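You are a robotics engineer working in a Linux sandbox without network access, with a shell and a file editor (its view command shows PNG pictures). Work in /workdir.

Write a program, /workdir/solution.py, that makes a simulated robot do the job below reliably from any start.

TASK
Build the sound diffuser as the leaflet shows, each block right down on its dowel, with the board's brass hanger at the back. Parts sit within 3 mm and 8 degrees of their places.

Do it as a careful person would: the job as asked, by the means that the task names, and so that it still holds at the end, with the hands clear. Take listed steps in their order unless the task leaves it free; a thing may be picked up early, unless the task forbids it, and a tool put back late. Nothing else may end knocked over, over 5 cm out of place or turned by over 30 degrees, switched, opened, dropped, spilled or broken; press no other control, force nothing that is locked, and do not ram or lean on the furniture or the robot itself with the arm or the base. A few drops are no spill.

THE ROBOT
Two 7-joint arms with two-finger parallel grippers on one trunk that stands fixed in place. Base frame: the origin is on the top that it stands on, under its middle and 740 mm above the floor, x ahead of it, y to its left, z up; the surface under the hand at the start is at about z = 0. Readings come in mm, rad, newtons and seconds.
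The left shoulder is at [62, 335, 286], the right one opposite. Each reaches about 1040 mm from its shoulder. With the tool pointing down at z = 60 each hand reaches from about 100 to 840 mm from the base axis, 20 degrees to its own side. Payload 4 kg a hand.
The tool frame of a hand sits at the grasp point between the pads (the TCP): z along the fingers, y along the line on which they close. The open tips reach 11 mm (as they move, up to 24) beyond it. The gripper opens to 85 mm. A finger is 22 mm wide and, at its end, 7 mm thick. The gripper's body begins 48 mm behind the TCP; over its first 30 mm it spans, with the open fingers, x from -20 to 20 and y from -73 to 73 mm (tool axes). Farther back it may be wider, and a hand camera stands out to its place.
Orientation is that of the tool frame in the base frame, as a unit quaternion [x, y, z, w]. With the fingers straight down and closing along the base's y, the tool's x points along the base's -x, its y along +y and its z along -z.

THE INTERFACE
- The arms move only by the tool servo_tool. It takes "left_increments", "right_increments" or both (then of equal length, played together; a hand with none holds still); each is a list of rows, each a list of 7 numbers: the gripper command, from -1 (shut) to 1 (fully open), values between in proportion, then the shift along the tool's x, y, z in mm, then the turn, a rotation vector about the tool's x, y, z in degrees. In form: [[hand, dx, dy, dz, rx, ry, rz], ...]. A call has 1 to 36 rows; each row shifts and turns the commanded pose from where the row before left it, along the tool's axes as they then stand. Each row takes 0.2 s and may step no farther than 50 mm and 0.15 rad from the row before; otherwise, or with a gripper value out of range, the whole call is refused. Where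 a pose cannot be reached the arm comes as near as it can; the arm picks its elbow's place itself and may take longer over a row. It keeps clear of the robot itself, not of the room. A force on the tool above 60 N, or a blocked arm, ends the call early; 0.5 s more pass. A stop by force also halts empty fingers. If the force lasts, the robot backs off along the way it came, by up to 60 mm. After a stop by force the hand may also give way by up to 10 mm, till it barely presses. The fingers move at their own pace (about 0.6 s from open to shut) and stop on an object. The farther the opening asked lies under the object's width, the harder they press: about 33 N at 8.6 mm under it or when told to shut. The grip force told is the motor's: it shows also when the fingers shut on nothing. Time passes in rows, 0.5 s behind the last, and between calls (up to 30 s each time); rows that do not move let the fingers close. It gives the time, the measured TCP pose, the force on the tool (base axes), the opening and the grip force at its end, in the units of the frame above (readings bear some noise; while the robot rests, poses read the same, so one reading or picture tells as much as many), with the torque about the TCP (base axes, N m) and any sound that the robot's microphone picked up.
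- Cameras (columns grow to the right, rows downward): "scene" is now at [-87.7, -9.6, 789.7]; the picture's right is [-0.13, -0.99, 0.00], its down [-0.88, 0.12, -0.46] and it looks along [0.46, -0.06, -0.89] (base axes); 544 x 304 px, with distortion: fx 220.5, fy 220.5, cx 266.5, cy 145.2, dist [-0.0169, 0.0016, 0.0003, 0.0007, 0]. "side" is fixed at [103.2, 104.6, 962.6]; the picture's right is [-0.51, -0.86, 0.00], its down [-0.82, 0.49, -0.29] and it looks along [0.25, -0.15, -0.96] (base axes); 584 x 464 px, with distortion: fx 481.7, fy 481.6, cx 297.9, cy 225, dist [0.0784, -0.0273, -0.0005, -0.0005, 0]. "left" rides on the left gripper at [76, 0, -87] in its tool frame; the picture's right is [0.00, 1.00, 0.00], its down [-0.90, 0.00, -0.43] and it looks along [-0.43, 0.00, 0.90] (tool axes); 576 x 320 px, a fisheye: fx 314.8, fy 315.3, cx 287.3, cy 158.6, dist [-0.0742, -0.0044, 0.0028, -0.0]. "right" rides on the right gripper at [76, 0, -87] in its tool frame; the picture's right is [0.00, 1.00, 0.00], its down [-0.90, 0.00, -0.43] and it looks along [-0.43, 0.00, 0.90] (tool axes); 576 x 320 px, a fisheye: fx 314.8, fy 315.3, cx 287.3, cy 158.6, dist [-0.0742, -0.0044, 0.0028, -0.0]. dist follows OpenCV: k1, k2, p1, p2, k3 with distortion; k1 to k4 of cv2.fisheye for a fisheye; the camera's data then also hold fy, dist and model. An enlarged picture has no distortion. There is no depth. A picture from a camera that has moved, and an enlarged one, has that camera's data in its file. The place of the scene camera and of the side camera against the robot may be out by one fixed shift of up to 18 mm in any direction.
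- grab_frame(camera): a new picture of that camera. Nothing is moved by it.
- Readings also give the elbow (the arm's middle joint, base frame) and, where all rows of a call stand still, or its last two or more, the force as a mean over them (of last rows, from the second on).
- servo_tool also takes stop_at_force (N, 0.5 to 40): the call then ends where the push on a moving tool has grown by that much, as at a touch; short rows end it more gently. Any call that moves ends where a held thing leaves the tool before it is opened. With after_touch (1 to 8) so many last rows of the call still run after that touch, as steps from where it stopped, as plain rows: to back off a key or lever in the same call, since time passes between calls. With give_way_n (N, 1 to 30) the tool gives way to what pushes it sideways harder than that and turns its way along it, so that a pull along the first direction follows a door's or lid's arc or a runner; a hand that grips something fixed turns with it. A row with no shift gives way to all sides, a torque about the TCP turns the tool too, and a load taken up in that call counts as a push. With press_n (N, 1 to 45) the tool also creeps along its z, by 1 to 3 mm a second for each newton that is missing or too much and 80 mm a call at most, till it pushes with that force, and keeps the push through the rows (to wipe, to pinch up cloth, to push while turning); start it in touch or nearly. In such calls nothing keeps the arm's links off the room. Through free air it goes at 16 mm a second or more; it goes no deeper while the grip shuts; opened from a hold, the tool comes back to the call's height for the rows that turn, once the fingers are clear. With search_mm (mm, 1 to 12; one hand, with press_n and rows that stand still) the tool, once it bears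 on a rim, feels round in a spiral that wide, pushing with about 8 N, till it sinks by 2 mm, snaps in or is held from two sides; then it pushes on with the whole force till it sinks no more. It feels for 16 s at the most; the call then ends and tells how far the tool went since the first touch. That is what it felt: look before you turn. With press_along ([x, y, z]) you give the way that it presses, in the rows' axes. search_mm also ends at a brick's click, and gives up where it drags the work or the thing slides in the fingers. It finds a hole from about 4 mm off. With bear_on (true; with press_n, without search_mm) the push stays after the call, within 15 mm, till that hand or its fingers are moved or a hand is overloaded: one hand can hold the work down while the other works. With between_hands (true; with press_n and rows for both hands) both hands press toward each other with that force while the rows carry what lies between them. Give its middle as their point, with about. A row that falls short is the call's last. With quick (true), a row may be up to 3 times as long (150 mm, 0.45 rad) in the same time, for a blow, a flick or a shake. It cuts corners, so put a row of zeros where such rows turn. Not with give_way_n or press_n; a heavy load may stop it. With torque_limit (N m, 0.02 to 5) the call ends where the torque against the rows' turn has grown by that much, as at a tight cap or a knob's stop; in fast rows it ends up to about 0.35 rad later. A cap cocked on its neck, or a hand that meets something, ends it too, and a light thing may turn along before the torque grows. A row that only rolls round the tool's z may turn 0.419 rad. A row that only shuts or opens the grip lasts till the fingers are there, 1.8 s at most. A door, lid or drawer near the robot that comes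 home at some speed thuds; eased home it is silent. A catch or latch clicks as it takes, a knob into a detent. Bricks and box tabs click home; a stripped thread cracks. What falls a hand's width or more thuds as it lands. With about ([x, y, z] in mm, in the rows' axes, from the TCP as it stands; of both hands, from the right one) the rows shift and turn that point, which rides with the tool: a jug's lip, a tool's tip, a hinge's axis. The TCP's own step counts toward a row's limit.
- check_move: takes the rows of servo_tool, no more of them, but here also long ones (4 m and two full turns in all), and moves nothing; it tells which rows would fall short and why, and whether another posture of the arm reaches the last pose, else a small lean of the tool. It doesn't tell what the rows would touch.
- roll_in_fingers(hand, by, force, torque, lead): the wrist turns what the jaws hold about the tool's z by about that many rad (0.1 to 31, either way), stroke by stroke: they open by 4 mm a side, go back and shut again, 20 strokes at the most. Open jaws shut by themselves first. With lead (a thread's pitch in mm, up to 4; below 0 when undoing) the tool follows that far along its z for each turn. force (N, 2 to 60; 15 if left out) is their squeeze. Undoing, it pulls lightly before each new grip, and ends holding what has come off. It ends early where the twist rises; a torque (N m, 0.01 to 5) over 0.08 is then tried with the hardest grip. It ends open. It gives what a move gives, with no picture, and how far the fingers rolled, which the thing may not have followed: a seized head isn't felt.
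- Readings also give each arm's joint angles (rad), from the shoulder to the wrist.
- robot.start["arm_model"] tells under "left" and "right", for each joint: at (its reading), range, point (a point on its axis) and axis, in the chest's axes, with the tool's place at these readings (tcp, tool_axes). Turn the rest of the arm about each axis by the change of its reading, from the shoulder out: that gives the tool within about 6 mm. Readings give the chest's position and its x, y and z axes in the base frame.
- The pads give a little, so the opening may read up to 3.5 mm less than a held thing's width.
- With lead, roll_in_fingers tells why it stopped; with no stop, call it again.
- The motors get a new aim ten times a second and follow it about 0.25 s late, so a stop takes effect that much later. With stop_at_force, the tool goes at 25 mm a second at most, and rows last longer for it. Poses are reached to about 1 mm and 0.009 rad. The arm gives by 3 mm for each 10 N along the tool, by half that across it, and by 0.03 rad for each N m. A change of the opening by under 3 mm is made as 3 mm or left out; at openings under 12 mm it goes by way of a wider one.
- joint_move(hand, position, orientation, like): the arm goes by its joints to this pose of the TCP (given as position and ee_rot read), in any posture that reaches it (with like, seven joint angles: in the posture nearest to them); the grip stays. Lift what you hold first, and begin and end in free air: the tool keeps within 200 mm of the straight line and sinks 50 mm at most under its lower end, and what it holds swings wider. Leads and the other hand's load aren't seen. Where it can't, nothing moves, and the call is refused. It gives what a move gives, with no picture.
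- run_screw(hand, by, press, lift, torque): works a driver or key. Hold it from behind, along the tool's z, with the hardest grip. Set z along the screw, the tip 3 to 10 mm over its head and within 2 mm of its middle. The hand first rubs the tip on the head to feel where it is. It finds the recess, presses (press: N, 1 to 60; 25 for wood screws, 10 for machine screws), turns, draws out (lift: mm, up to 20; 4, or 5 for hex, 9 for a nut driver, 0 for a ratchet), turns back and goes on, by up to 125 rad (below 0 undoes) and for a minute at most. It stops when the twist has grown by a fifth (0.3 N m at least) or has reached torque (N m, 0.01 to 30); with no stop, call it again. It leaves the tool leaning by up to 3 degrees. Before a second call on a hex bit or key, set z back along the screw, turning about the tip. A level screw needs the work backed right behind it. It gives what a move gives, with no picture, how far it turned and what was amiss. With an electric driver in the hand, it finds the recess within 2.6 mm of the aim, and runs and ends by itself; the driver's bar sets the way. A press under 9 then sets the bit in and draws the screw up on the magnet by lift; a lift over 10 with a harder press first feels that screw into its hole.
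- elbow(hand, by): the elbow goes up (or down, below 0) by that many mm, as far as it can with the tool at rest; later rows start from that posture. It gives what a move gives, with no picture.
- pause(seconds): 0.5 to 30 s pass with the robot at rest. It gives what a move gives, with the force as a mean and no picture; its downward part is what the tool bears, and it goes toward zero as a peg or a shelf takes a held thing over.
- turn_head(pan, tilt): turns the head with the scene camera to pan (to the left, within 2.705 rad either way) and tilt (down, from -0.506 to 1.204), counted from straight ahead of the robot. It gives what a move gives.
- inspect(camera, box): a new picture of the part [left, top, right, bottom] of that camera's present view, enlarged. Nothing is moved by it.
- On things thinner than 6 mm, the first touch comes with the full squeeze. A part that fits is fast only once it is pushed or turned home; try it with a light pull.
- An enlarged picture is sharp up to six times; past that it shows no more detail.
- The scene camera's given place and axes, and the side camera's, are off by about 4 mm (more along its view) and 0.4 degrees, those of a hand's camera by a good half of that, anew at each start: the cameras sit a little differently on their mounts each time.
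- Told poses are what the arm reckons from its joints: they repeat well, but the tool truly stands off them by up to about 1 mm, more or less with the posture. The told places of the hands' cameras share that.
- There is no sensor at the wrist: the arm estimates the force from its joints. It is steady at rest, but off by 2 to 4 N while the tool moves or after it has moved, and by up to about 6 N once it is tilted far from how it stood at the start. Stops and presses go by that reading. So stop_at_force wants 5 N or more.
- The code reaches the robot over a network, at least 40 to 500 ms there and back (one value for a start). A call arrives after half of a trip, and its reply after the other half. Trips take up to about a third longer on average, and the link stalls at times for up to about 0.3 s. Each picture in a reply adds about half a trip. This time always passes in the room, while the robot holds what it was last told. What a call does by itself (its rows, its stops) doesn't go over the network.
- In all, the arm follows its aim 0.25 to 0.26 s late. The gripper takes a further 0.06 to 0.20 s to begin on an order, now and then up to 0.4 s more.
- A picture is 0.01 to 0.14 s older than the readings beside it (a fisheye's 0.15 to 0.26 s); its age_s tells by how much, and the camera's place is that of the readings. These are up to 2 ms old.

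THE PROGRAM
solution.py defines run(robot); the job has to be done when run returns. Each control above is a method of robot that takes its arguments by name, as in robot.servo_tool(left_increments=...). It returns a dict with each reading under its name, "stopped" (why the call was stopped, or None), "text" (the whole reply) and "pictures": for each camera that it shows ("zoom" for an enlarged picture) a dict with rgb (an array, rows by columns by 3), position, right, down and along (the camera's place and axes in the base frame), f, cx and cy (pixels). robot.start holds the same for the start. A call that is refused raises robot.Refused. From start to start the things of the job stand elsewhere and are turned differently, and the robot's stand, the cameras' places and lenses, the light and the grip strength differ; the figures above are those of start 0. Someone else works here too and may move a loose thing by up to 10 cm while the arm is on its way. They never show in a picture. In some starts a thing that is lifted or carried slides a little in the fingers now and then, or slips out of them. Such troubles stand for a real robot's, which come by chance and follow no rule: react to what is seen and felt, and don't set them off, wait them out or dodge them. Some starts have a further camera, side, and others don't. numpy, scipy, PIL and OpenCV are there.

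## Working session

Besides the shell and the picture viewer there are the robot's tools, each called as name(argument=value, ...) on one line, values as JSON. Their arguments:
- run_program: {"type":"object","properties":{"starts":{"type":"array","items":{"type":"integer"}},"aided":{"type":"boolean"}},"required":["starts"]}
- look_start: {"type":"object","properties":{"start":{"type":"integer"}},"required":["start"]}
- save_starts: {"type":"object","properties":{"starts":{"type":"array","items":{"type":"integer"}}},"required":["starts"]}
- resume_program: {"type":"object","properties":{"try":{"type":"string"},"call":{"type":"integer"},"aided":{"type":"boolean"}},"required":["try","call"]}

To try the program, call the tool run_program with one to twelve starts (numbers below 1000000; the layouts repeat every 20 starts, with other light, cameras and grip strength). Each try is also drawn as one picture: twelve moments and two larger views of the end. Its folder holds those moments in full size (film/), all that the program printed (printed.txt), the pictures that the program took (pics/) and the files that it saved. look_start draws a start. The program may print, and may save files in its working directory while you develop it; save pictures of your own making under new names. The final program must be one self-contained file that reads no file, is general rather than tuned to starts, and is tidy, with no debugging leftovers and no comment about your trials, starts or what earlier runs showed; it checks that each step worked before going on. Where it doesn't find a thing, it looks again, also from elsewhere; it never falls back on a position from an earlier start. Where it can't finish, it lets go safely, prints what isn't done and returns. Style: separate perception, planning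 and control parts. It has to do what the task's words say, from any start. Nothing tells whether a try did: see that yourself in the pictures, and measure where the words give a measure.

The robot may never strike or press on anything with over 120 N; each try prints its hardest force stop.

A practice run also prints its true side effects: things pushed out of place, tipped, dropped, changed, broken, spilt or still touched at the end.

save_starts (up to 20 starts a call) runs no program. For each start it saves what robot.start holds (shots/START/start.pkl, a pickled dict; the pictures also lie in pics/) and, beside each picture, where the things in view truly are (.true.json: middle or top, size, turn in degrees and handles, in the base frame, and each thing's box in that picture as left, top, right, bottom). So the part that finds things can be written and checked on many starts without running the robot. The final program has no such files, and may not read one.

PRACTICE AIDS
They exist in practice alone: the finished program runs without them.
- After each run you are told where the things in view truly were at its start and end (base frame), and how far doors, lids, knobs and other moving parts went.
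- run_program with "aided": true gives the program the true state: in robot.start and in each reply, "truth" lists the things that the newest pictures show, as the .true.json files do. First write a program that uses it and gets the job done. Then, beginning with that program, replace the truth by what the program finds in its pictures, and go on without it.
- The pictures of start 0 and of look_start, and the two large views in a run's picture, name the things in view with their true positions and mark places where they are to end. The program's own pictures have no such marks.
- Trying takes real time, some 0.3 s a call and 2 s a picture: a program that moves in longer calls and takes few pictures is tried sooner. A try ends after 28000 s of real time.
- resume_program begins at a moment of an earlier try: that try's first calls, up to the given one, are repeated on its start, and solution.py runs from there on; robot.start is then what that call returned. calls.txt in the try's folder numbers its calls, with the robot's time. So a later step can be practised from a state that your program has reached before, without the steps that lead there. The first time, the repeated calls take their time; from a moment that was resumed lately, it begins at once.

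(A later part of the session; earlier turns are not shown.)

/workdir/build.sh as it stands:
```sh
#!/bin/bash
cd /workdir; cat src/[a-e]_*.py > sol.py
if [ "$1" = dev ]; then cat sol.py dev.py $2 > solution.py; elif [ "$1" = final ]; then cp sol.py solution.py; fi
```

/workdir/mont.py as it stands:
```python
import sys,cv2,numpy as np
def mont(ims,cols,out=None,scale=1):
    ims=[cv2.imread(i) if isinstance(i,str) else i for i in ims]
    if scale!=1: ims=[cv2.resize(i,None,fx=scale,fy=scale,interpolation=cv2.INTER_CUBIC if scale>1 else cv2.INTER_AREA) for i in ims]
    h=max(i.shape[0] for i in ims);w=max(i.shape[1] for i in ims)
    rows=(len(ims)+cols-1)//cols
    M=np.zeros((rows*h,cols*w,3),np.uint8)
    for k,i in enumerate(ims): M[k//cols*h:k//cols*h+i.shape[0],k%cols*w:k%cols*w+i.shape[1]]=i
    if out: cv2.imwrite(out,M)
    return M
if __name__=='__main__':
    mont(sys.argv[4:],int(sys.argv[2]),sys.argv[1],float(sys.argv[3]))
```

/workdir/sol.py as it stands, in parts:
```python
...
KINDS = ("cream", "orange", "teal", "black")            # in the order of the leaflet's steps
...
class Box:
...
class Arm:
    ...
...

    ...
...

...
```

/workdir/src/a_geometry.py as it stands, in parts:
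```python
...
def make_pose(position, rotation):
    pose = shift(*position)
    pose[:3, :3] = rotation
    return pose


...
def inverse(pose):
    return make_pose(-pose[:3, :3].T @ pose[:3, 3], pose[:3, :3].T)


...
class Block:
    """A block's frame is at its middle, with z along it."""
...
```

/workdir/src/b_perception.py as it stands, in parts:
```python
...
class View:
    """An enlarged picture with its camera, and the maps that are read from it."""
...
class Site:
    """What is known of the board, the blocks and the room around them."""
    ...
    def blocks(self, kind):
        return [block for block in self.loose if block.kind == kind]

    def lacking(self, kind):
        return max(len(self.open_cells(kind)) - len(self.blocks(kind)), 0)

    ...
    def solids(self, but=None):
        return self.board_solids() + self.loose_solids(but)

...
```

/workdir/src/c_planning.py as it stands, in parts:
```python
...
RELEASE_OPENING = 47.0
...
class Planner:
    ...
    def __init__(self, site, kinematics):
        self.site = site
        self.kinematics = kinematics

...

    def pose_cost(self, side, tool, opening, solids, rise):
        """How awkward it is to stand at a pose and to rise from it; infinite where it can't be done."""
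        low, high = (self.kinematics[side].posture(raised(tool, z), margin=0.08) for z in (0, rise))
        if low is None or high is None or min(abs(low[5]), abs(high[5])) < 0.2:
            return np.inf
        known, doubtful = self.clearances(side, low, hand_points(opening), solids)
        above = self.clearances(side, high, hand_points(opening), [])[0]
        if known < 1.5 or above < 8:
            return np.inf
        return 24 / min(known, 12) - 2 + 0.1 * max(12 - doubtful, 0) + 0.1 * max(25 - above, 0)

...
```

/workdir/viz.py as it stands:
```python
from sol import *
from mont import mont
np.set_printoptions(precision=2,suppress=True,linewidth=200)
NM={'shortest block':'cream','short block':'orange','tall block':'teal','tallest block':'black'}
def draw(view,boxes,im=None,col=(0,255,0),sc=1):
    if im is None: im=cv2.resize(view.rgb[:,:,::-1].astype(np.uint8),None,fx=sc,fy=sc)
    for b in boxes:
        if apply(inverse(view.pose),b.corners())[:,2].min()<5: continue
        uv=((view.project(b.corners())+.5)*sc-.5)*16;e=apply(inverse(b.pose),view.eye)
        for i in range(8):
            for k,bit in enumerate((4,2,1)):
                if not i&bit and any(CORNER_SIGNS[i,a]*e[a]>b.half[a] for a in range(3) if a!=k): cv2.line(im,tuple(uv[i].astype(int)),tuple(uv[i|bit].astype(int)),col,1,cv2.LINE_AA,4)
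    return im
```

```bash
        """Every feasible way to take one of the blocks to one of the (cell, pose) goals."""
        site, rise = self.site, self.carry_height()
        options = []
        for side, (grasp, extra) in itertools.product(joints, grasps):
            turns = [turn("z", quarter * QUARTER) for quarter in range(4)]
            picks = []
            for block, turned in itertools.product(blocks, turns):
                tool, solids = block.pose @ turned @ grasp, site.solids(but=block) + site.dowels()
                cost, opening = self.pose_cost(side, tool, 56.0, solids, rise), 56.0
                if cost > 1.5:
                    cost, opening = min((cost, opening), (self.pose_cost(side, tool, 47.0, solids, rise) + 1.5, 47.0))
                if cost < np.inf:
                    picks.append((cost, block, turned, opening, self.kinematics[side].posture(tool)))
            for (cell, goal), ending in itertools.product(goals if picks else [], turns):
                tool = (site.board if cell else np.eye(4)) @ goal @ ending @ grasp
                solids = site.solids(but=blocks[0] if len(blocks) == 1 else None) + site.dowels()
                place_cost = self.pose_cost(side, tool, RELEASE_OPENING, solids, rise)
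                for cost, block, turned, opening, posture in picks if place_cost < np.inf else []:
                    travel = (np.abs(posture - joints[side]).max()
                              + np.abs(posture - self.kinematics[side].posture(tool)).max())
                    options.append(Transfer(cost + place_cost + extra + 0.3 * travel, side, block,
                                            turned @ grasp, opening, cell, goal @ ending @ inverse(turned)))
        return options

    def next_block(self, kind, joints, busy_side, failures):
        """The transfer to begin with, such that the other blocks of the kind still find their cells."""
        blocks, cells = self.site.blocks(kind), self.site.open_cells(kind)
        goals = [(cell, seat(cell, kind)) for cell in cells]
        best, chosen = {}, []
        for leans in LEANS if blocks else []:
            grasps = [(grasp_pose(kind, 0, lean), 6 * abs(lean)) for lean in set(leans)]
            for option in self.transfers(blocks, goals, grasps, joints):
                option.cost += 2 * (option.side != busy_side) + 3 * failures(option)
                key = blocks.index(option.block), cells.index(option.cell)
                if key not in best or option.cost < best[key].cost:
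                    best[key] = option
            costs = np.full((len(blocks), len(cells)), 1e3)
            for key, option in best.items():
                costs[key] = option.cost
            pairs = list(zip(*linear_sum_assignment(costs)))
            chosen = [best[key] for key in pairs if key in best]
            if len(chosen) == len(pairs) and min(option.cost for option in chosen) < 6 + 6 * leans[0]:
                break
        return min(chosen, key=lambda option: option.cost, default=None)

    def route(self, side, joints, goal, opening, load=None):
        """Poses to swing through on the way to the goal, which is the last of them."""
        kinematics = self.kinematics[side]
        points = hand_points(round(opening))[::2]
        if load is not None:
            points = np.vstack([points, load.surface(15)])
        solids = self.site.solids() if self.site.board is not None else []

        def room(posture):
            known, doubtful = self.clearances(side, posture, points, solids)
            return np.minimum([known, doubtful], 12.0)

        start = kinematics.forward(joints)[2]
        needed = np.minimum(room(joints), room(kinematics.posture(goal))) - 3
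        (r0, a0), (r1, a1) = (self.bearing(side, pose[:2, 3]) for pose in (start, goal))
        rolls = [self.roll(side, pose) for pose in (start, goal)]
        top = max(start[2, 3], goal[2, 3])
        inward = -0.4 if side == "left" else 0.5
        detours = [[], [self.polar(side, (r0 + r1) / 2, (a0 + a1) / 2, top + 20, np.mean(rolls))],
                   [self.polar(side, r1, a1, top + 20, rolls[0])], [self.polar(side, r0, a0, top + 20, rolls[1])],
                   [self.polar(side, 350, inward, max(top, 300), roll) for roll in rolls]]
        best, best_lack = [goal], np.inf
        for detour in detours:
            postures = [joints] + [kinematics.posture(pose) for pose in detour + [goal]]
            if any(posture is None for posture in postures):
                continue
            path = np.vstack([np.linspace(a, b, 3 + int(np.abs(a - b).max() / 0.2))
                              for a, b in zip(postures, postures[1:])])
            lack = np.maximum(needed - np.min([room(posture) for posture in path], axis=0), 0) @ [1, 0.3]
            if lack < best_lack:
                best, best_lack = detour + [goal], lack
            if lack == 0:
                break
        return best

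    def viewpoint(self, side, xy, z, roll):
        """A pose as near to above xy as the arm gets with room to spare; or None."""
        radius, azimuth = self.bearing(side, xy)
        tool = self.polar(side, np.clip(radius, 290, 660), azimuth, z, roll)
        posture = self.kinematics[side].posture(tool)
        if posture is None or min(self.clearances(side, posture, hand_points(85), self.site.solids())) < 12:
            return None
        return tool

    def search_viewpoint(self, visited):
        """The arm and pose from which its camera sees the most of the table that is still unseen."""
        site = self.site
        spots = np.c_[Ground.XY[site.unseen], np.full(site.unseen.sum(), 10.0)][::7]
        keep = site.area().distance(spots) < -20
        for solid in site.solids() + [TRUNK]:
            keep &= solid.distance(spots) > 20
        options = []
        for side, radius, azimuth, roll in itertools.product(
                self.kinematics, (300, 430), np.arange(-1.5, 1.6, 0.3), (0.0, -1.4, 1.4)):
            tool = self.polar(side, radius, azimuth, 250.0, roll)
            middle = apply(tool, [-20, 0, 240])
            if all(np.linalg.norm(middle - other) > 70 for other in visited):
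                options.append(((np.linalg.norm(spots[keep] - middle, axis=1) < 170).sum(), side, tool, middle))
        for count, side, tool, middle in sorted(options, key=lambda option: -option[0]):
            if count and self.viewpoint(side, tool[:2, 3], tool[2, 3], self.roll(side, tool)) is not None:
                visited.append(middle)
                return side, tool
        return None

    def board_place(self):
        """A pose for the board with the hanger at the back, near its present one and clear of the blocks."""
        site = self.site
        outline = np.vstack([board_box(np.eye(4)).surface(12), [HANGER_X + 14, 0, 2]])
        solids = site.loose_solids() + self.surroundings()

        def merit(offset):
            room = nearest(outline + np.r_[site.board[:2, 3] + offset, 0], solids, within=18.0)
            return room - 0.12 * np.linalg.norm(offset)

        offset = max(itertools.product(np.arange(-48, 49, 6.0), repeat=2), key=merit)
        return shift(*site.board[:2, 3] + offset)

    def board_turn(self, goal):
        """The arm, its grasp on the two middle dowels, and the board's poses in the air; or None."""
        site, rise = self.site, self.carry_height() + 6
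        sweep = np.hypot(*BOARD_SIZE[:2]) / 2
        spot = min(goal[0, 3], site.high[0] + 20 - sweep), goal[1, 3]
        stations = [raised(site.board, rise), planar(*spot, yaw_of(site.board), rise),
                    planar(*spot, 0, rise), raised(goal, rise)]
        options = []
        for side, heading in itertools.product(self.kinematics, (QUARTER, -QUARTER)):
            grasp = tool_down(0, 0, BOARD_GRIP_Z, heading)
            cost = sum(self.pose_cost(side, pose @ grasp, BOARD_OPENING, site.loose_solids(), rise)
                       for pose in (site.board, goal))
            postures = [self.kinematics[side].posture(pose @ grasp, margin=0.1) for pose in stations]
            if cost < np.inf and all(posture is not None for posture in postures):
                options.append((cost + np.abs(np.diff(postures, axis=0)).max(axis=1).sum(), side, grasp))
        return (*min(options, key=lambda option: option[0])[1:], stations) if options else None


E
cat > src/d_control.py <<'E'
# ======================================================================================
# Control
# ======================================================================================

TOUCH = 8.0                 # N
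HAND_WINDOW = [110, 0, 466, 320]


class Setback(Exception):
    """A step did not work; it is worth looking again and trying anew."""


class Stuck(Exception):
    """The job can't be finished."""


class Body:
    """The robot with its latest readings and its cameras."""

    def __init__(self, robot):
        self.robot = robot
        self.readings = robot.start
        self.arms = {side: Arm(self, side) for side in OTHER}
        self.calibration = Calibration()
        self.head = None

    def call(self, control, **arguments):
        try:
            self.readings = getattr(self.robot, control)(**arguments)
        except self.robot.Refused as refusal:
            raise Setback(f"{control} was refused: {refusal}") from refusal
        return self.readings["stopped"]

    def face_table(self):
        self.call("turn_head", pan=0.0, tilt=1.05)
        self.call("pause", seconds=0.5)
        self.head = self.robot.grab_frame(camera="scene")["pictures"]["scene"]

    def look(self, camera, window=HAND_WINDOW):
        picture = self.robot.inspect(camera=camera, box=[int(v) for v in window])["pictures"]["zoom"]
        boxes = [Box.between([-45, -28, 0], [35, 28, 320])]
        for arm in self.arms.values():
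            boxes += [box.moved(arm.pose) for box in hand_boxes(arm.opening)
                      if arm.side != camera or box.pose[0, 3] < 30]
            boxes += [Box.along(start, end, 0.75 * radius, 0.75 * radius)
                      for start, end, radius in arm.kinematics.links(arm.joints)]
        return View(picture, camera, self.calibration.mounts[camera], boxes)

    def look_from_head(self, points):
        """An enlarged picture that holds all these points."""
        head = self.head
        local = (np.array(points) - head["position"]) @ np.c_[head["right"], head["down"], head["along"]]
        uv = head["f"] * local[:, :2] / local[:, 2:] + [head["cx"], head["cy"]]
        uv = np.clip(uv, 0, head["rgb"].shape[1::-1])
        return self.look("scene", [*uv.min(axis=0), *uv.max(axis=0)])


class Arm:
    def __init__(self, body, side):
        self.body, self.side = body, side
        self.kinematics = Kinematics(body.readings["arm_model"][side], body.readings["chest position"])
        self.aim = self.pose[:3, :3]        # the commanded axes, along which rows count
        self.grip = 1.0

    def reading(self, name):
        return np.array(self.body.readings[f"{self.side}_{name}"], float)

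    @property
    def pose(self):
        return make_pose(self.reading("position"), Rotation.from_quat(self.reading("ee_rot")).as_matrix())

    @property
    def joints(self):
        return self.reading("joint angles")

    @property
    def opening(self):
        return float(self.reading("opening"))

    def holds(self, width):
        return self.grip < -0.99 and width - 4 < self.opening < width + 2.5

    def play(self, steps, **options):
        rows = [[self.grip, *map(float, step)] for step in steps]
        return self.body.call("servo_tool", **{f"{self.side}_increments": rows}, **options)

    def open(self, width):
        if abs(self.grip - (width / 42.5 - 1)) > 0.01:
            self.grip = float(width / 42.5 - 1)
            self.play(np.zeros((2, 6)))

    def shut(self):
        self.open(0.0)

    def swing(self, pose):
        """Goes to a pose by the joints, with the elbow up."""
        posture = self.kinematics.posture(pose, margin=0.0)
        if posture is None:
            raise Setback("a pose is out of reach")
        stopped = self.body.call("joint_move", hand=self.side, position=pose[:3, 3].tolist(),
                                 orientation=Rotation.from_matrix(pose[:3, :3]).as_quat().tolist(),
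                                 like=posture.tolist())
        self.aim = (self.pose if stopped else pose)[:3, :3]
        if gap(self.pose, pose)[0] > 10:
            raise Setback(f"the {self.side} arm did not arrive: {stopped}")

    def slide(self, *poses, pace=25.0, touch=None):
        """Goes through poses in straight lines, `pace` mm a row; tells whether it was stopped."""
        start, aim, steps = self.pose, self.aim, []
        offset = start[:3, :3].T @ aim
        for a, b in zip((start,) + poses, poses):
            distance, angle = gap(a, b)
            count = min(int(max(distance / pace, angle / 0.1)) + 1, 36 // len(poses))
            spin = Rotation.from_matrix(aim.T @ b[:3, :3] @ offset).as_rotvec() / count
            for _ in range(count):
                steps.append(np.r_[aim.T @ (b[:3, 3] - a[:3, 3]) / count, np.degrees(spin)])
                aim = aim @ Rotation.from_rotvec(spin).as_matrix()
        stopped = self.play(steps, **({"stop_at_force": touch} if touch else {}))
        self.aim = aim if gap(self.pose, poses[-1])[1] < 0.03 else self.pose[:3, :3]
        return bool(stopped)

    def feel_down(self, force, search):
        """Presses straight down and feels round for the hole."""
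        down = (self.aim.T @ [0.0, 0.0, -1.0]).tolist()
        self.play(np.zeros((6, 6)), press_n=force, search_mm=search, press_along=down)
        self.aim = self.pose[:3, :3]


E
cat > src/e_job.py <<'E'
# ======================================================================================
# The job
# ======================================================================================


class Job:
    def __init__(self, robot):
        self.body = Body(robot)
        self.arms = self.body.arms
        self.site = Site()
        self.planner = Planner(self.site, {side: arm.kinematics for side, arm in self.arms.items()})
        self.busy = None            # the side whose arm is not parked
        self.failed = []            # transfers that did not work

    # ---- getting about

    def go(self, side, pose, load=None):
        """Takes an arm to a pose in free air, with the other one parked."""
        if self.busy == OTHER[side]:
            self.park()
        self.busy, arm = side, self.arms[side]
        if arm.kinematics.posture(pose) is None:
            raise Setback("a pose is out of reach")
        for station in self.planner.route(side, arm.joints, pose, arm.opening, load):
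            arm.swing(station)

    def park(self):
        if self.busy:
            side = self.busy
            self.go(side, self.planner.parking(side, self.planner.roll(side, self.arms[side].pose)))
            self.busy = None

    def rise(self, arm):
        if arm.pose[2, 3] < HOVER - 3:
            arm.slide(at_height(arm.pose, HOVER))

    # ---- looking

    def survey(self):
        body, site = self.body, self.site
        for self.busy in OTHER:
            self.park()
        body.face_table()
        self.find_bare_board()
        self.read_leaflet()
        self.calibrate_hand("right")
        self.look_over_table()
        self.busy = "right"
        self.look_over_table()
        self.calibrate_hand("left")
        self.search_table(KINDS)

    def find_bare_board(self):
        body, site = self.body, self.site
        for y in (-150, 150, -400):
            view = body.look_from_head([[120, y + 350, 0], [120, y - 350, 0], [560, y, 0]])
            rough, match = locate_board(view, {}, [], LEVEL)
            if match > 0.65:
                view = body.look_from_head(Box(rough, np.array([150, 150, 0])).corners())
                rough, match = locate_board(view, {}, [], LEVEL)
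            if match > 0.65:
                board = body.calibration.add(view, rough)
                site.board = board
                self.votes = hanger_vote(view, board)
                return
        raise Stuck("the board was not found")

    def read_leaflet(self):
        y = self.site.board[1, 3]
        for aside in (0, -200, 200):
            corners = [[520, y + aside + 240, 40], [520, y + aside - 240, 40], [690, y + aside, 330]]
            self.site.plan = read_plan(self.body.look_from_head(corners))
            if self.site.plan:
                return
            self.go("right", self.planner.polar("right", 270, 0.1, 230, 0))
        raise Stuck("the leaflet could not be read")

    def calibrate_hand(self, side):
        body, site, arm = self.body, self.site, self.arms[side]
        sense = 1 if self.planner.roll(side, arm.pose) > 0 else -1
        first = True
        for roll, z in ((2.0, 200), (0.5, 150), (-1.0, 170)):
            pose = self.planner.viewpoint(side, site.board[:2, 3], z, sense * roll)
            if pose is None:
                continue
            self.go(side, pose)
            view = body.look(side)
            rough, match = locate_board(view, {}, [], LEVEL) if first else fit_board(view, site.board, {}, [], LEVEL)
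            if abs(wrap(yaw_of(rough) - yaw_of(site.board))) > QUARTER:
                rough = rough @ turn("z", np.pi)
            if match > 0.65:
                first = False
                site.board = body.calibration.add(view, rough)
                self.votes += hanger_vote(view, site.board)

    def look_over_table(self):
        """Finds the blocks and the table's end from the head, with both arms parked."""
        body, site = self.body, self.site
        self.park()
        y = site.board[1, 3]
        for left, right in ((y + 30, y - 490), (y + 400, y - 120)):
            view = body.look_from_head([[60, left, 0], [60, right, 0], [540, y, 110]])
            if site.wall is None:
                site.wall = find_table_end(view, min(y - 250, site.low[1]))
            site.take_in(view)

    def search_table(self, kinds):
        """Looks with the hands' cameras at what is still unseen, until no block of these kinds lacks."""
        visited = []
        while any(self.site.lacking(kind) for kind in kinds) and len(visited) < 8:
            found = self.planner.search_viewpoint(visited)
            if found is None:
                return
            self.go(*found)
            self.arms[found[0]].open(85)
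            self.site.take_in(self.body.look(found[0]))

    def measure_board(self, view, held=None):
        site = self.site
        solids = site.loose_solids() + ([held.box] if held else [])
        board, match = fit_board(view, site.board, site.seated, solids)
        if match < 0.55:
            board, match = locate_board(view, site.seated, solids)
        if match < 0.55:
            raise Setback("the board is not where it was")
        site.board = board

    # ---- the board

    def turn_board(self):
        site = self.site
        if self.votes < 0:
            site.board = site.board @ turn("z", np.pi)
        if abs(yaw_of(site.board)) < np.radians(12):
            return
        goal = self.planner.board_place()
        side, grasp, stations = self.planner.board_turn(goal)
        arm = self.arms[side]
        self.go(side, at_height(site.board @ grasp, HOVER))
        arm.open(BOARD_OPENING)
        self.measure_board(self.body.look(side))
        arm.slide(at_height(site.board @ grasp, HOVER), site.board @ grasp, touch=TOUCH)
        arm.shut()
        if not arm.holds(DOWEL_PITCH + 2 * DOWEL_RADIUS):
            raise Setback("the board is not in the fingers")
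        arm.slide(stations[0] @ grasp, pace=10)
        for station in stations[1:]:
            if max(gap(arm.pose, station @ grasp) / np.array([4, 0.05])) > 1:
                arm.swing(station @ grasp)
        arm.slide(raised(goal @ grasp, -3), touch=TOUCH + 3)
        arm.open(BOARD_OPENING)
        site.board = goal
        self.rise(arm)
        self.measure_board(self.body.look(side))

    # ---- the blocks

    def failures(self, option):
        return sum((option.block is old.block) * (1 + np.allclose(option.grasp, old.grasp))
                   + (option.cell == old.cell) * (0.5 + 0.5 * (option.side == old.side)) for old in self.failed)

    def fit_blocks(self, kind):
        site = self.site
        for _ in range(len(site.open_cells(kind)) + 3):
            if not site.open_cells(kind):
                site.loose = [block for block in site.loose if block.kind != kind]
                return
            transfer = None
            try:
                if site.lacking(kind):
                    self.look_over_table()
                    self.search_table([kind])
                joints = {side: arm.joints for side, arm in self.arms.items()}
                transfer = self.planner.next_block(kind, joints, self.busy, self.failures)
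                if transfer is None:
                    raise Stuck(f"no {kind} block can be taken")
                hold = self.pick(transfer)
                self.insert(transfer, hold)
            except Setback as setback:
                print(f"Setback with a {kind} block: {setback}.")
                if transfer:
                    self.failed.append(transfer)
                self.recover()
        raise Stuck(f"the {kind} blocks did not all go on")

    def recover(self):
        if self.busy:
            arm = self.arms[self.busy]
            if arm.holds(WIDTH):
                raise Stuck("holding")
            arm.open(56)
            self.rise(arm)
        self.site.unseen[:] = True
        self.look_over_table()

    def pick(self, transfer):
        """Takes the block and lifts it; gives its pose in the tool's frame."""
        site, block, arm = self.site, transfer.block, self.arms[transfer.side]
        planned = block.pose
        self.go(arm.side, at_height(planned @ transfer.grasp, HOVER))
        arm.open(transfer.opening)
        view = self.body.look(arm.side)
        block.grain = np.inf
        there = site.refit(view, block)
        site.take_in(view)
        if not there:
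            raise Setback("the block is not where it was")
        tool = block.pose @ transfer.grasp
        rise = self.planner.carry_height()
        if arm.slide(at_height(tool, HOVER), tool, touch=TOUCH) and gap(arm.pose, tool)[0] > 3:
            raise Setback("the fingers met something on the way down")
        arm.shut()
        if not arm.holds(WIDTH):
            arm.open(transfer.opening)
            raise Setback("the block is not in the fingers")
        site.loose.remove(block)
        hold = inverse(transfer.grasp)
        hold[[0, 2], 3] = (inverse(arm.pose) @ block.pose)[[0, 2], 3]
        arm.slide(raised(tool, 8), raised(tool, rise))
        self.check_hold(arm)
        return hold

    def check_hold(self, arm):
        if not arm.holds(WIDTH):
            raise Setback("the block slipped out of the fingers")

    def sight_load(self, arm, kind, hold):
        """Measures the held block and the board in one picture; gives the block in the tool's frame."""
        self.check_hold(arm)
        view = self.body.look(arm.side)
        held = held_pose(view, Block(kind, arm.pose @ hold), arm.pose, self.site.solids())
        self.measure_board(view, held)
        return inverse(arm.pose) @ held.pose

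    def insert(self, transfer, hold):
        site, kind, arm = self.site, transfer.block.kind, self.arms[transfer.side]
        rise = self.planner.carry_height() - BOARD_TOP

        def seated_tool():
            return site.board @ transfer.goal @ inverse(hold)

        def proud():
            return (arm.pose @ hold)[2, 3] - transfer.goal[2, 3]

        self.go(arm.side, raised(seated_tool(), rise), Block(kind, hold).box)
        for attempt in range(3):
            hold = self.sight_load(arm, kind, hold)
            arm.slide(raised(seated_tool(), rise), raised(seated_tool(), -3), touch=TOUCH)
            self.check_hold(arm)
            if proud() > 1.5:
                arm.feel_down(15, 4)
            if proud() < 1.5:
                break
            arm.slide(raised(arm.pose, rise - proud()))
        else:
            raise Setback("the block did not go down on its dowel")
        arm.open(RELEASE_OPENING)
        site.seated[transfer.cell] = kind
        arm.slide(raised(arm.pose, 8), at_height(arm.pose, max(HOVER, arm.pose[2, 3] + 60)))
        self.measure_board(self.body.look(arm.side))

    def run(self):
        self.survey()
        self.turn_board()
        for kind in KINDS:
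            self.fit_blocks(kind)
        self.park()


def run(robot):
    job = Job(robot)
    try:
        job.run()
        print("The diffuser is built.")
    except (Stuck, Setback) as reason:
        print(f"Not done: {reason}.")
E
python - <<'E'
s=open('src/a_geometry.py').read()
s=s.replace("import itertools\n","import functools\nimport itertools\n").replace("import dataclass, field","import dataclass").replace("from scipy import ndimage\nfrom scipy.optimize import least_squares, linear_sum_assignment\n","from scipy import ndimage\nfrom scipy.optimize import least_squares, linear_sum_assignment\nfrom scipy.spatial.distance import cdist\n")
s=s.replace("QUARTER = np.pi / 2\n",'QUARTER = np.pi / 2\nOTHER = {"left": "right", "right": "left"}\n')
open('src/a_geometry.py','w').write(s)
E
cat > t_plan.py <<'E'
from viz import *
from tr import truth
import pickle,time,sys
d0=pickle.load(open('shots/0/start.pkl','rb'))
K={h:Kinematics(d0['arm_model'][h],d0['chest position']) for h in ('left','right')}
PLAN=dict(zip(CELLS,[{'o':'orange','b':'black','c':'cream','t':'teal'}[c] for c in 'obctotcbobctobcbotct']))
def site_of(s):
    T=truth(s);S=Site();S.plan=PLAN
    t=[t for t in T if 'board' in t['name']][0];S.board=planar(*t['centre'][:2],np.radians(t['yaw']+90))@shift(-12.5)
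    S.loose=[Block(NM[t['name']],planar(*t['centre'][:2],np.radians(t['yaw']),HEIGHT[NM[t['name']]]/2),.8,.5) for t in T if t['name'] in NM]
    c=np.vstack([b.corners() for b in S.solids()]);S.low=c[:,:2].min(0);S.high=c[:,:2].max(0);S.wall=S.board[1,3]-432
    return S
if __name__=='__main__':
 for s in map(int,sys.argv[1:]):
    S=site_of(s);P=Planner(S,K);t0=time.time();out=[];n=len(S.loose)
    if abs(yaw_of(S.board))>.2:
        g=P.board_place();r=P.board_turn(g);out.append('turn %s %s'%(r and r[0],(g-S.board)[:2,3]));S.board=g
    else: out.append('yaw %.0f'%np.degrees(yaw_of(S.board)))
    J={h:K[h].posture(P.parking(h)) for h in K};busy=None
    for k in KINDS:
        while S.blocks(k):
            t=P.next_block(k,J,busy,lambda o:0)
            if t is None: out.append('NONE %s %s'%(k,[b.xy for b in S.blocks(k)]));S.loose=[b for b in S.loose if b.kind!=k];break
            if busy and busy!=t.side: J[busy]=K[busy].posture(P.parking(busy))
            busy=t.side;h=at_height(t.block.pose@t.grasp,HOVER);r1=P.route(busy,J[busy],h,t.opening);S.loose.remove(t.block);z=P.carry_height()
            e=raised(S.board@t.goal@t.grasp,z-18);r2=P.route(busy,K[busy].posture(raised(t.block.pose@t.grasp,z)),e,38,Block(k,inverse(t.grasp)).box)
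            J[busy]=K[busy].posture(at_height(e,max(165,e[2,3]-50)));S.seated[t.cell]=k
            lean=np.degrees(np.arccos(min(1,-t.grasp[2,2])))
            out.append('%s%s%.0f%s%s%s'%(k[0],busy[0].upper(),t.cost,'^%.0f'%lean if lean>1 else '','n' if t.opening<50 else '','*'*(len(r1)+len(r2)-2)))
    print(s,n,'t%.0f'%(time.time()-t0),*out,flush=True)
E
./build.sh; export OMP_NUM_THREADS=1; (python t_plan.py 0 1 2 3 4 5 6 7 8 9 > /tmp/a.txt 2>&1 & python t_plan.py 10 11 12 13 14 15 16 17 18 19 > /tmp/b.txt 2>&1; wait); cat /tmp/a.txt /tmp/b.txt
```

```text
0 15 t5 yaw -1 cR6 cL6 cL3 cL7^10 oL0 oL1 oL1 oL2^10 tL0 tL1 tL2 bL0 bL1 bL0 bR3
1 15 t5 yaw 7 cR6 cR3 cR5 cL6 oL0 oL2^10 oL1 oR3 tR0 tR0 tR1 bR0 bR0 bR2 bL4
2 15 t6 yaw 0 cL7 cL5 cR7^20 cL20^20n oL0 oL1 oR3 oR3 tR1 tR1 tR2n bR0 bR0 bR1 bR2
3 15 t4 yaw -2 cL6 cL3 cL4 cR6 oR0 oR0 oR1 oR1 tR1 tR2n tR1 bR0 bR0 bR2 bL3
4 15 t4 yaw 8 cR6 cR5 cL6 cL3 oL0 oR3 oR5n oR1 tR0 tR6n tR1 bR0 bR1 bR2 bL3
5 15 t4 turn right [-6. 12.] cR6 cR5 cL6 cL3 oL0 oL0 oL1 oR3 tR1 tR2 tR0 bR0 bR0 bR1 bR1
6 15 t5 yaw -3 cR6 cR7^10 cL7^20 cL5^10 oL0 oL0 oL1 oR3 tR0 tR4n tR0 bR0 bR1 bR0 bR2
7 15 t8 yaw 5 cR6 cR3 cL6 cL7^20 oL0 oL1 oL1^10 oL2 tL0 tL2 tR2 bR0 bR1 bR1 bR1
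8 15 t5 turn left [-12.   0.] cL6 cL4 cL5 cR6 oR0 oR2^10 oL3 oL3^10 tL1 tL0 tR2 bR0 bR0 bR0 bR1
9 15 t12 yaw 0 cR6 cR3 cL6 cL5^10 oL0 oL2^10 oL4^20 oL1 tL0 tL2 tL3 bL0 bL1 bR2 bR2
10 15 t6 yaw 3 cL7^10 cL6^10 cR8^30 cR8^40 oR0 oR0 oR1 oR4 tR0 tR5n tR3^10 bR0 bR0 bR0 bR2
11 15 t6 yaw 2 cR6 cL6 cL4^10 cL5 oL0 oL2^10 oL1 oL2 tL0 tL2 tR2 bR0 bR0 bR0 bR2
12 15 t5 turn right [-6. 12.] cR6 cR4^10 cR5^10 cL6 oL0 oL0 oR3 oR3 tR0 tR1 tR1 bR0 bR0 bR1 bL3
13 15 t5 yaw -3 cR6 cR4 cL6 cL3 oL0 oL0 oL1 oL2^10 tL0 tL2 tL4n bL0 bL1 bR2 bR1
14 15 t3 yaw 0 cL6 cL3 cR6 cR5 oR0 oR0 oR1 oL3 tL0 tL1 tR3 bR0 bR0 bR1 bL3
15 15 t5 yaw -3 cR6 cR5 cR5^10 cL6^10 oR3 oR1 oR3 oR6^20n tR0 tR0 tR1 bR0 bR1 bR1 bL3
16 15 t10 yaw 5 cL6 cL5 cL6^20 NONE cream [array([ 297., -205.])] oL0 oL0 oL0 oR3 tR0 tR3n tR4^10 bR0 bR1 bR1 bR2
17 15 t4 yaw 2 cR6 cR3 cL6 cL3 oL1 oL1 oL2 oR4 tR0 tR1 tR4 bR0 bR0 bR1 bR1
18 15 t4 yaw -1 cR6 cR3 cL6 cL3 oL0 oL2 oL1 oL5 tL0 tL1 tL4 bL0 bL0 bL1 bR4
19 15 t9 yaw 7 cR6 cR5^10 cR5^20 cL9^30* oL0 oL0 oL2^10 oL5 tL0 tL1 tL1 bL0 bL1 bR2 bR2
```

```bash
cd /workdir && python - <<'E'
s=open('src/c_planning.py').read()
s=s.replace("def pose_cost(self, side, tool, opening, solids, rise):","def pose_cost(self, side, tool, opening, solids, rise, ample=12.0):")
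s=s.replace("return 24 / min(known, 12) - 2 +","return 2 * max(ample / known - 1, 0) +")
s=s.replace("self.pose_cost(side, tool, RELEASE_OPENING, solids, rise)","self.pose_cost(side, tool, RELEASE_OPENING, solids, rise, 5.0 if cell else 12.0)")
open('src/c_planning.py','w').write(s)
E
cat > dev.py <<'E'


# ---------------- development hooks
import time as _time, traceback as _tb, pickle as _pk, os as _os
np.set_printoptions(precision=1, suppress=True, linewidth=200)
_S = {'n': 0, 'pic': 0, 't0': _time.time()}
def _log(*a):
    with open('log.txt', 'a') as f: print(*a, file=f)
def _p6(T): return np.r_[T[:3, 3], np.degrees(Rotation.from_matrix(T[:3, :3]).as_rotvec())]
def _hook(cls, name, after):
    old = getattr(cls, name) if cls else globals()[name]
    def new(*a, **k):
        r = old(*a, **k)
        try: after(r, *a, **k)
        except Exception: _log(_tb.format_exc())
        return r
    setattr(cls, name, new) if cls else globals().__setitem__(name, new)
def _call(r, self, control, **k):
    _S['n'] += 1; R = self.readings
    side = k.get('hand') or ('left' if 'left_increments' in k else 'right')
    _log('  #%d %.0fs %s %s' % (_S['n'], R['time_s'], control[:5], side[0]), np.array(R[side + '_position']), 'F', np.array(R[side + '_ft_force']), 'w', R[side + '_opening'],
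         *[x for x in ('stop_at_force', 'search_mm') if x in k], (r or '')[:110], *[l for l in R['text'].split('\n') if 'sound' in l or 'heard' in l or 'first touch' in l])
_hook(Body, 'call', _call)
def _look(v, self, camera, window=None):
    _S['n'] += 1; _S['pic'] += 1; site = _S['job'].site
    _os.makedirs('views', exist_ok=True)
    _log('  #%d look %s pic %d' % (_S['n'], camera, _S['pic']))
    _pk.dump(dict(png=cv2.imencode('.png', v.rgb.astype(np.uint8))[1], camera=camera, f=v.f, centre=v.centre, told=v.told, pose=v.pose,
                  robot=[(b.pose, b.half) for b in v.robot_boxes], board=site.board, seated=dict(site.seated), plan=site.plan, wall=site.wall, low=site.low, high=site.high,
                  loose=[(b.kind, b.pose, b.match, b.grain) for b in site.loose], tools={s: a.pose for s, a in self.arms.items()}, truth=_S.get('truth')), open('view%03d.pkl' % _S['pic'], 'wb'))
_hook(Body, 'look', _look)
_hook(Body, 'face_table', lambda *a: _S.__setitem__('n', _S['n'] + 1))
_hook(Planner, 'next_block', lambda t, *a, **k: _log('NEXT', t and (t.block.kind, t.side, t.block.xy, t.cell, 'cost %.1f lean %.0f' % (t.cost, np.degrees(np.arccos(np.clip(-t.grasp[2, 2], -1, 1)))), t.opening)))
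_hook(None, 'held_pose', lambda h, view, block, tool, *a: _log('    held m%.2f' % h.match, _p6(make_pose(block.pose[:3, 3], tool[:3, :3]) @ np.eye(4) * 0 + inverse(make_pose(block.pose[:3, 3], tool[:3, :3])) @ h.pose @ inverse(block.pose) @ make_pose(block.pose[:3, 3], tool[:3, :3]))))
_hook(None, 'fit_board', lambda r, view, pose, *a, **k: _log('    board m%.2f' % r[1], _p6(r[0])[[0, 1, 2, 5]]))
_hook(Site, 'take_in', lambda r, self, view, *a, **k: _log('    loose', [len(self.blocks(k)) for k in KINDS], 'lack', [self.lacking(k) for k in KINDS], 'wall', self.wall, 'weak', [(b.kind, b.xy, round(b.match, 2)) for b in self.loose if b.match < .5]))
_oinit = Setback.__init__
def _sinit(self, *a): _log('!!!', type(self).__name__, *a); Exception.__init__(self, *a)
Setback.__init__ = _sinit; Stuck.__init__ = _sinit
_hook(Job, '__init__', lambda r, self, robot: _S.__setitem__('job', self))
_run = run
def run(robot):
    ins = robot.inspect
    class R:
        def __getattr__(self, n): return getattr(robot, n)
        def inspect(self, **k):
            r = ins(**k); _S['truth'] = r.get('truth'); return r
    try: _run(R())
    except Exception: _log(_tb.format_exc()); print('CRASH', _tb.format_exc()[-300:])
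    _log('END real %.0f cpu %.0f' % (_time.time() - _S['t0'], _time.process_time()))
E
./build.sh dev
```

```text
(no output)
```

run_program(starts=[40,45], aided=true)

```text
start 40: the program ran to its end; ended at 132 s after 45 calls; force stops 0; side effects: dif block1c is still touched; picture: runs/008_start40/film.png
truly, at the start (base frame, mm): dowel board middle [321.0, -21.0, 16.0], turned -91.0 degrees; short block middle [293.0, 210.0, 28.0], turned 94.0 degrees; tallest block middle [485.0, 211.0, 53.0], turned 135.0 degrees; shortest block middle [143.0, 202.0, 15.0], turned 96.0 degrees; tall block middle [387.0, 253.0, 40.0], turned 89.0 degrees; short block middle [311.0, 137.0, 28.0], turned 87.0 degrees; tall block middle [372.0, 182.0, 40.0], turned 77.0 degrees; shortest block middle [253.0, 141.0, 15.0], turned 98.0 degrees; tallest block middle [496.0, 74.0, 53.0], turned 94.0 degrees; short block middle [315.0, -201.0, 28.0], turned 72.0 degrees; tallest block middle [490.0, -82.0, 53.0], turned 106.0 degrees; shortest block middle [153.0, -157.0, 15.0], turned 72.0 degrees; tall block middle [423.0, -197.0, 40.0], turned 74.0 degrees; short block middle [305.0, -265.0, 28.0], turned 91.0 degrees; tallest block middle [455.0, -278.0, 53.0], turned 124.0 degrees; shortest block middle [214.0, -232.0, 15.0], turned 100.0 degrees
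truly, at the end (base frame, mm): dowel board middle [313.0, -21.0, 16.0], turned -92.0 degrees; short block middle [293.0, 210.0, 28.0], turned 94.0 degrees; tallest block middle [485.0, 211.0, 53.0], turned 135.0 degrees; shortest block middle [143.0, 202.0, 15.0], turned 96.0 degrees; tall block middle [387.0, 253.0, 40.0], turned 89.0 degrees; short block middle [311.0, 137.0, 28.0], turned 87.0 degrees; tall block middle [372.0, 182.0, 40.0], turned 77.0 degrees; shortest block middle [253.0, 141.0, 15.0], turned 98.0 degrees; tallest block middle [496.0, 74.0, 53.0], turned 94.0 degrees; short block middle [315.0, -201.0, 28.0], turned 72.0 degrees; tallest block middle [490.0, -82.0, 53.0], turned 106.0 degrees; shortest block middle [257.0, -61.0, 123.0], turned 89.0 degrees; tall block middle [423.0, -197.0, 40.0], turned 74.0 degrees; short block middle [305.0, -265.0, 28.0], turned 91.0 degrees; tallest block middle [455.0, -278.0, 53.0], turned 124.0 degrees; shortest block middle [214.0, -232.0, 15.0], turned 100.0 degrees
Setback with a cream block: the block did not go down on its dowel.
Not done: holding.

start 45: the program ran to its end; ended at 181 s after 71 calls; force stops 0; side effects: dif block1c is still touched; picture: runs/008_start45/film.png
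truly, at the start (base frame, mm): dowel board middle [393.0, -57.0, 16.0], turned -1.0 degrees; short block middle [172.0, 32.0, 28.0], turned 78.0 degrees; tallest block middle [449.0, 191.0, 53.0], turned 66.0 degrees; shortest block middle [249.0, 182.0, 15.0], turned 87.0 degrees; tall block middle [382.0, 151.0, 40.0], turned 92.0 degrees; short block middle [308.0, 118.0, 28.0], turned 74.0 degrees; tall block middle [385.0, 91.0, 40.0], turned 88.0 degrees; shortest block middle [232.0, 8.0, 15.0], turned 91.0 degrees; tallest block middle [452.0, 97.0, 53.0], turned 112.0 degrees; short block middle [304.0, -215.0, 28.0], turned -117.0 degrees; tallest block middle [462.0, -230.0, 53.0], turned 109.0 degrees; shortest block middle [218.0, -163.0, 15.0], turned 49.0 degrees; tall block middle [392.0, -221.0, 40.0], turned 59.0 degrees; short block middle [328.0, -307.0, 28.0], turned 105.0 degrees; tallest block middle [481.0, -325.0, 53.0], turned 100.0 degrees; shortest block middle [228.0, -302.0, 15.0], turned 71.0 degrees
truly, at the end (base frame, mm): dowel board middle [394.0, -59.0, 16.0], turned -92.0 degrees; short block middle [172.0, 32.0, 28.0], turned 78.0 degrees; tallest block middle [449.0, 191.0, 53.0], turned 66.0 degrees; shortest block middle [249.0, 182.0, 15.0], turned 87.0 degrees; tall block middle [382.0, 151.0, 40.0], turned 92.0 degrees; short block middle [308.0, 118.0, 28.0], turned 74.0 degrees; tall block middle [385.0, 91.0, 40.0], turned 88.0 degrees; shortest block middle [403.0, -20.0, 33.0], turned 88.0 degrees; tallest block middle [452.0, 97.0, 53.0], turned 112.0 degrees; short block middle [304.0, -215.0, 28.0], turned -117.0 degrees; tallest block middle [462.0, -230.0, 53.0], turned 109.0 degrees; shortest block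 middle [317.0, -97.0, 131.0], turned 1.0 degrees; tall block middle [392.0, -221.0, 40.0], turned 59.0 degrees; short block middle [328.0, -307.0, 28.0], turned 105.0 degrees; tallest block middle [481.0, -325.0, 53.0], turned 100.0 degrees; shortest block middle [228.0, -302.0, 15.0], turned 71.0 degrees
Setback with a cream block: the block did not go down on its dowel.
Not done: holding.
```

```bash
cd /workdir; sed -n '/NEXT/,$p' runs/008_start40/log.txt | cut -c1-260; sed -n '/loose/,$p' runs/008_start45/log.txt | cut -c1-200| tail -n +12; cat > rv.py <<'E'
from viz import *
import pickle,sys
def load(run,n):
    d=pickle.load(open(f'runs/{run}/view{n:03d}.pkl','rb'));T=d['told']
    pic=dict(rgb=cv2.imdecode(d['png'],1),f=d['f'],cx=d['centre'][0]+.5,cy=d['centre'][1]+.5,position=T[:3,3],right=T[:3,0],down=T[:3,1],along=T[:3,2])
    v=View(pic,d['camera'],inverse(T)@d['pose'],[Box(*b) for b in d['robot']])
    S=Site();S.board=d['board'];S.seated=d['seated'];S.plan=d['plan'];S.wall=d['wall'];S.low=d['low'];S.high=d['high'];S.loose=[Block(*b) for b in d['loose']]
    return v,S,d
if __name__=='__main__':
    ims=[]
    for a in sys.argv[3:]:
        if '_' in a: run=a;continue
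        v,S,d=load(run,int(a.rstrip('r')));im=draw(v,S.solids() if S.board is not None and a[-1]!='r' else []);cv2.putText(im,run[4:]+' '+a,(5,20),0,.6,(255,255,255),2);ims.append(im)
    mont(ims,int(sys.argv[1]),'v/r.png',float(sys.argv[2]))
E
```

```text
NEXT ('cream', 'left', array([ 152.6, -157.4]), (3, 3), 'cost 0.3 lean 0', 56.0)
  #27 53s joint l [ 151.7 -158.1  164.8] F [1.1 0.4 0.4] w 85.2 
  #28 54s servo l [ 152.4 -157.3  165. ] F [ 0.8 -0.3  0.5] w 56.4 
  #29 look left pic 14
    loose [5, 5, 5, 5] lack [0, 0, 0, 0] wall -471.0 weak []
  #30 60s servo l [ 152.8 -156.7   32.8] F [-1.1  0.6  1.1] w 56.4 stop_at_force 
  #31 62s servo l [ 152.7 -156.5   32.9] F [-0.7  0.7  1.3] w 37.9 
  #32 63s servo l [ 153.7 -157.1  154.8] F [-0.5 -0.1 -1.4] w 37.9 
  #33 65s joint l [248.4 -59.7 153.7] F [0.  0.  0.2] w 37.9 
  #34 look left pic 15
    held m0.16 [-5.4  0.  -9.2 -0.  24.5 -0. ]
    board m0.78 [308.9 -20.3   0.   -0.6]
  #35 70s servo l [257.1 -60.4  70. ] F [1.4 1.1 0.5] w 37.9 stop_at_force stopped in row 9 (left hand): the force on the tool changed by as much as was asked; the commanded pose now li
  #36 83s servo l [259.9 -60.3  61.3] F [-0.6  0.4  1.1] w 37.9 search_mm stopped in row 6 (left hand): it sank and bears again, or is held from two sides; the commanded pose is now th the left tool went since the first touch: [2.9, 0.0, -8.6]
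  #37 84s servo l [260.8 -59.7 141.5] F [-0.9  0.8 -1.5] w 37.9 
  #38 look left pic 16
    held m0.65 [-14.1  -0.   19.3  -0.   20.5   0. ]
    board m0.80 [303.8 -21.    0.   -1.1]
  #39 90s servo l [276.1 -60.9  57.9] F [-0.2  1.4  0.3] w 37.9 stop_at_force stopped in row 9 (left hand): the force on the tool changed by as much as was asked; the commanded pose now li
  #40 107s servo l [276.7 -60.3  57.9] F [-0.3  3.3  8.1] w 37.9 search_mm  the left tool went since the first touch: [0.5, 0.8, -0.1]
  #41 108s servo l [276.8 -59.3 138.3] F [ 1.3  1.1 -3. ] w 37.9 
  #42 look left pic 17
    held m0.73 [ 3.2  0.  -3.7  0.  -0.2  0. ]
    board m0.77 [302.3 -21.3   0.   -1.2]
  #43 113s servo l [270.3 -61.6  57.9] F [-0.7  1.7 -0.2] w 37.9 stop_at_force stopped in row 6 (left hand): the force on the tool changed by as much as was asked; the commanded pose now li
  #44 131s servo l [271.6 -60.3  57.7] F [-2.2  3.2  7.5] w 37.9 search_mm  the left tool went since the first touch: [1.1, 1.5, -0.1]
  #45 132s servo l [271.7 -61.  138.7] F [-0.2  1.9 -1.6] w 37.9 
!!! Setback the block did not go down on its dowel
!!! Stuck holding
END real 182 cpu 8
    board m0.59 [388.2 -30.4   1.8  89. ]
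    board m0.60 [ 387.  -110.2    2.3   89.1]
    board m0.66 [347.7 -69.6   1.6  88.7]
    board m0.63 [427.8 -71.    1.7  89. ]
  #23 43s joint l [392.8 -69.9 150.1] F [ 0.8 -0.2  0.3] w 85.2 
  #24 look left pic 12
    board m0.77 [391.5 -67.4  -0.8  88.8]
  #25 48s joint l [392.2 -69.4 170.4] F [-0.3 -1.   1.3] w 85.2 
  #26 look left pic 13
    board m0.80 [391.1 -68.8   0.1  88.7]
  #27 53s joint l [369.3 409.7 420.1] F [-0.2 -0.4  0.9] w 85.2 
  #28 58s joint r [391.8 -69.2 165.2] F [-1.6 -2.9  0.4] w 85.2 
  #29 60s servo r [391.7 -69.3 165.1] F [-1.5 -2.9  0.5] w 60.0 
  #30 look right pic 14
    board m0.80 [392.  -69.4   0.   89. ]
  #31 66s servo r [391.9 -69.7  40. ] F [0.5 0.4 2.5] w 60.0 stop_at_force 
  #32 68s servo r [391.9 -69.9  40.1] F [ 0.  -0.4  3. ] w 48.0 
  #33 71s servo r [392.  -69.8 167.5] F [-0.1 -0.4 -6.4] w 48.0 
  #34 72s joint r [380.8 -57.8 167.2] F [-0.3 -1.1 -4.7] w 48.0 
  #35 77s joint r [380.4 -57.2 167. ] F [ 0.7  0.  -5. ] w 48.0 
  #36 77s joint r [385.8 -57.2 166.9] F [-1.5 -0.9 -4.5] w 48.0 
  #37 83s servo r [386.4 -57.2  40.1] F [-0.3 -1.3 -0.4] w 48.0 stop_at_force 
  #38 84s servo r [386.3 -57.1  37.9] F [-1.1 -1.4  3. ] w 60.4 
  #39 86s servo r [386.6 -57.4 165.4] F [ 0.3 -1.2  1.5] w 60.4 
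  #40 look right pic 15
    board m0.79 [385.7 -58.3   0.   -0.2]
NEXT ('cream', 'right', array([232.3,   8. ]), (1, 1), 'cost 0.6 lean 0', 56.0)
  #41 92s joint r [231.9   7.8 164.5] F [ 1.  -1.6  1. ] w 60.4 
  #42 93s servo r [231.9   7.7 164.5] F [ 1.  -1.7  1. ] w 56.4 
  #43 look right pic 16
    loose [5, 5, 5, 5] lack [0, 0, 0, 0] wall -522.0 weak []
  #44 99s servo r [232.3   8.3  33.3] F [ 0.5 -0.2 -0.3] w 56.4 stop_at_force 
  #45 101s servo r [232.3   8.1  33.8] F [-0.8  0.8  1.2] w 38.0 
  #46 102s servo r [231.    8.4 154.1] F [-1.4 -1.5 -1.1] w 38.0 
  #47 104s joint r [406.7 -18.3 155.5] F [-0.4 -0.7 -0.8] w 38.0 
  #48 look right pic 17
    held m0.36 [ 1.3  0.  -1.2 -0.   0.7  0. ]
    board m0.78 [385.1 -58.6   0.   -0.4]
  #49 110s servo r [405.8 -18.2  51.6] F [-0.4 -1.3  2.3] w 38.0 stop_at_force stopped in row 6 (right hand): the force on the tool changed by as much as was asked; the commanded pose now l
  #50 111s servo r [404.7 -18.   51.9] F [ 0.5 -2.8  2.2] w 46.8 
  #51 113s servo r [405.  -18.8 165.2] F [-1.3 -0.5 -0.8] w 46.8 
  #52 look right pic 18
    board m0.81 [385.  -58.    0.   -0.2]
NEXT ('cream', 'right', array([ 217.1, -163.2]), (3, 3), 'cost 1.4 lean 10', 56.0)
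  #53 117s joint r [ 218.7 -161.6  164.7] F [ 0.8  0.5 -0.1] w 46.8 
  #54 118s servo r [ 218.8 -161.5  164.7] F [0.8 0.5 0. ] w 56.0 
  #55 look right pic 19
    loose [4, 5, 5, 4] lack [0, 0, 0, 1] wall -522.0 weak []
  #56 124s servo r [ 218.4 -161.3   35. ] F [-0.3 -0.2  2.8] w 56.0 stop_at_force 
  #57 126s servo r [ 218.4 -161.3   35. ] F [-0.3 -0.3  2.9] w 38.0 
  #58 128s servo r [ 219.7 -161.4  156.6] F [-0.6 -0.2 -0.8] w 38.0 
  #59 130s joint r [327.4 -97.6 155.5] F [-1.4 -0.7  1.4] w 38.0 
  #60 look right pic 20
    held m0.32 [-2.3  0.  -9.8 -0.  14.5 -0. ]
    board m0.76 [385.6 -58.1   0.    0. ]
  #61 135s servo r [330.5 -98.5  66.7] F [-1.3 -2.8  3.1] w 38.0 stop_at_force stopped in row 8 (right hand): the force on the tool changed by as much as was asked; the commanded pose now l
  #62 146s servo r [335.7 -98.7  55.9] F [-0.5 -1.4  3.5] w 38.0 search_mm stopped in row 6 (right hand): it sank and bears again, or is held from two sides; the commanded pose is now t the right tool
  #63 147s servo r [335.4 -98.5 145.3] F [ 0.6 -1.2 -0.9] w 38.0 
  #64 look right pic 21
    held m0.46 [ 2.  -0.   7.8 -0.  -7.9  0. ]
    board m0.78 [383.4 -57.9   0.   -0.5]
  #65 153s servo r [328.6 -96.6  64.6] F [ 0.5 -2.   2.1] w 38.0 stop_at_force stopped in row 7 (right hand): the force on the tool changed by as much as was asked; the commanded pose now l
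  #66 155s servo r [327.5 -97.4  52.8] F [ 0.5 -0.9  1.9] w 38.0 search_mm stopped in row 6 (right hand): it sank and bears again, or is held from two sides; the commanded pose is now t the right tool
  #67 157s servo r [327.9 -97.3 154.7] F [-1.8 -2.7  0. ] w 38.0 
  #68 look right pic 22
    held m0.43 [-0.3 -0.   0.   0.  -3.3  0. ]
    board m0.77 [383.  -57.7   0.   -0.5]
  #69 163s servo r [326.5 -98.1  52.3] F [-0.3 -1.7  2.6] w 38.0 stop_at_force stopped in row 6 (right hand): the force on the tool changed by as much as was asked; the commanded pose now l
  #70 180s servo r [326.1 -97.6  52.3] F [ 8.8 -4.9 10.8] w 38.0 search_mm  the right tool went since the first touch: [-0.5, 0.2, 0.0]
  #71 181s servo r [320.8 -97.1 150.1] F [-1.  -1.2  0.9] w 38.0 
!!! Setback the block did not go down on its dowel
!!! Stuck holding
END real 235 cpu 11
```

```bash
cd /workdir && python rv.py 3 1 008_start40 14 15 17 008_start45 17 18 20
```

```text
(no output)
```

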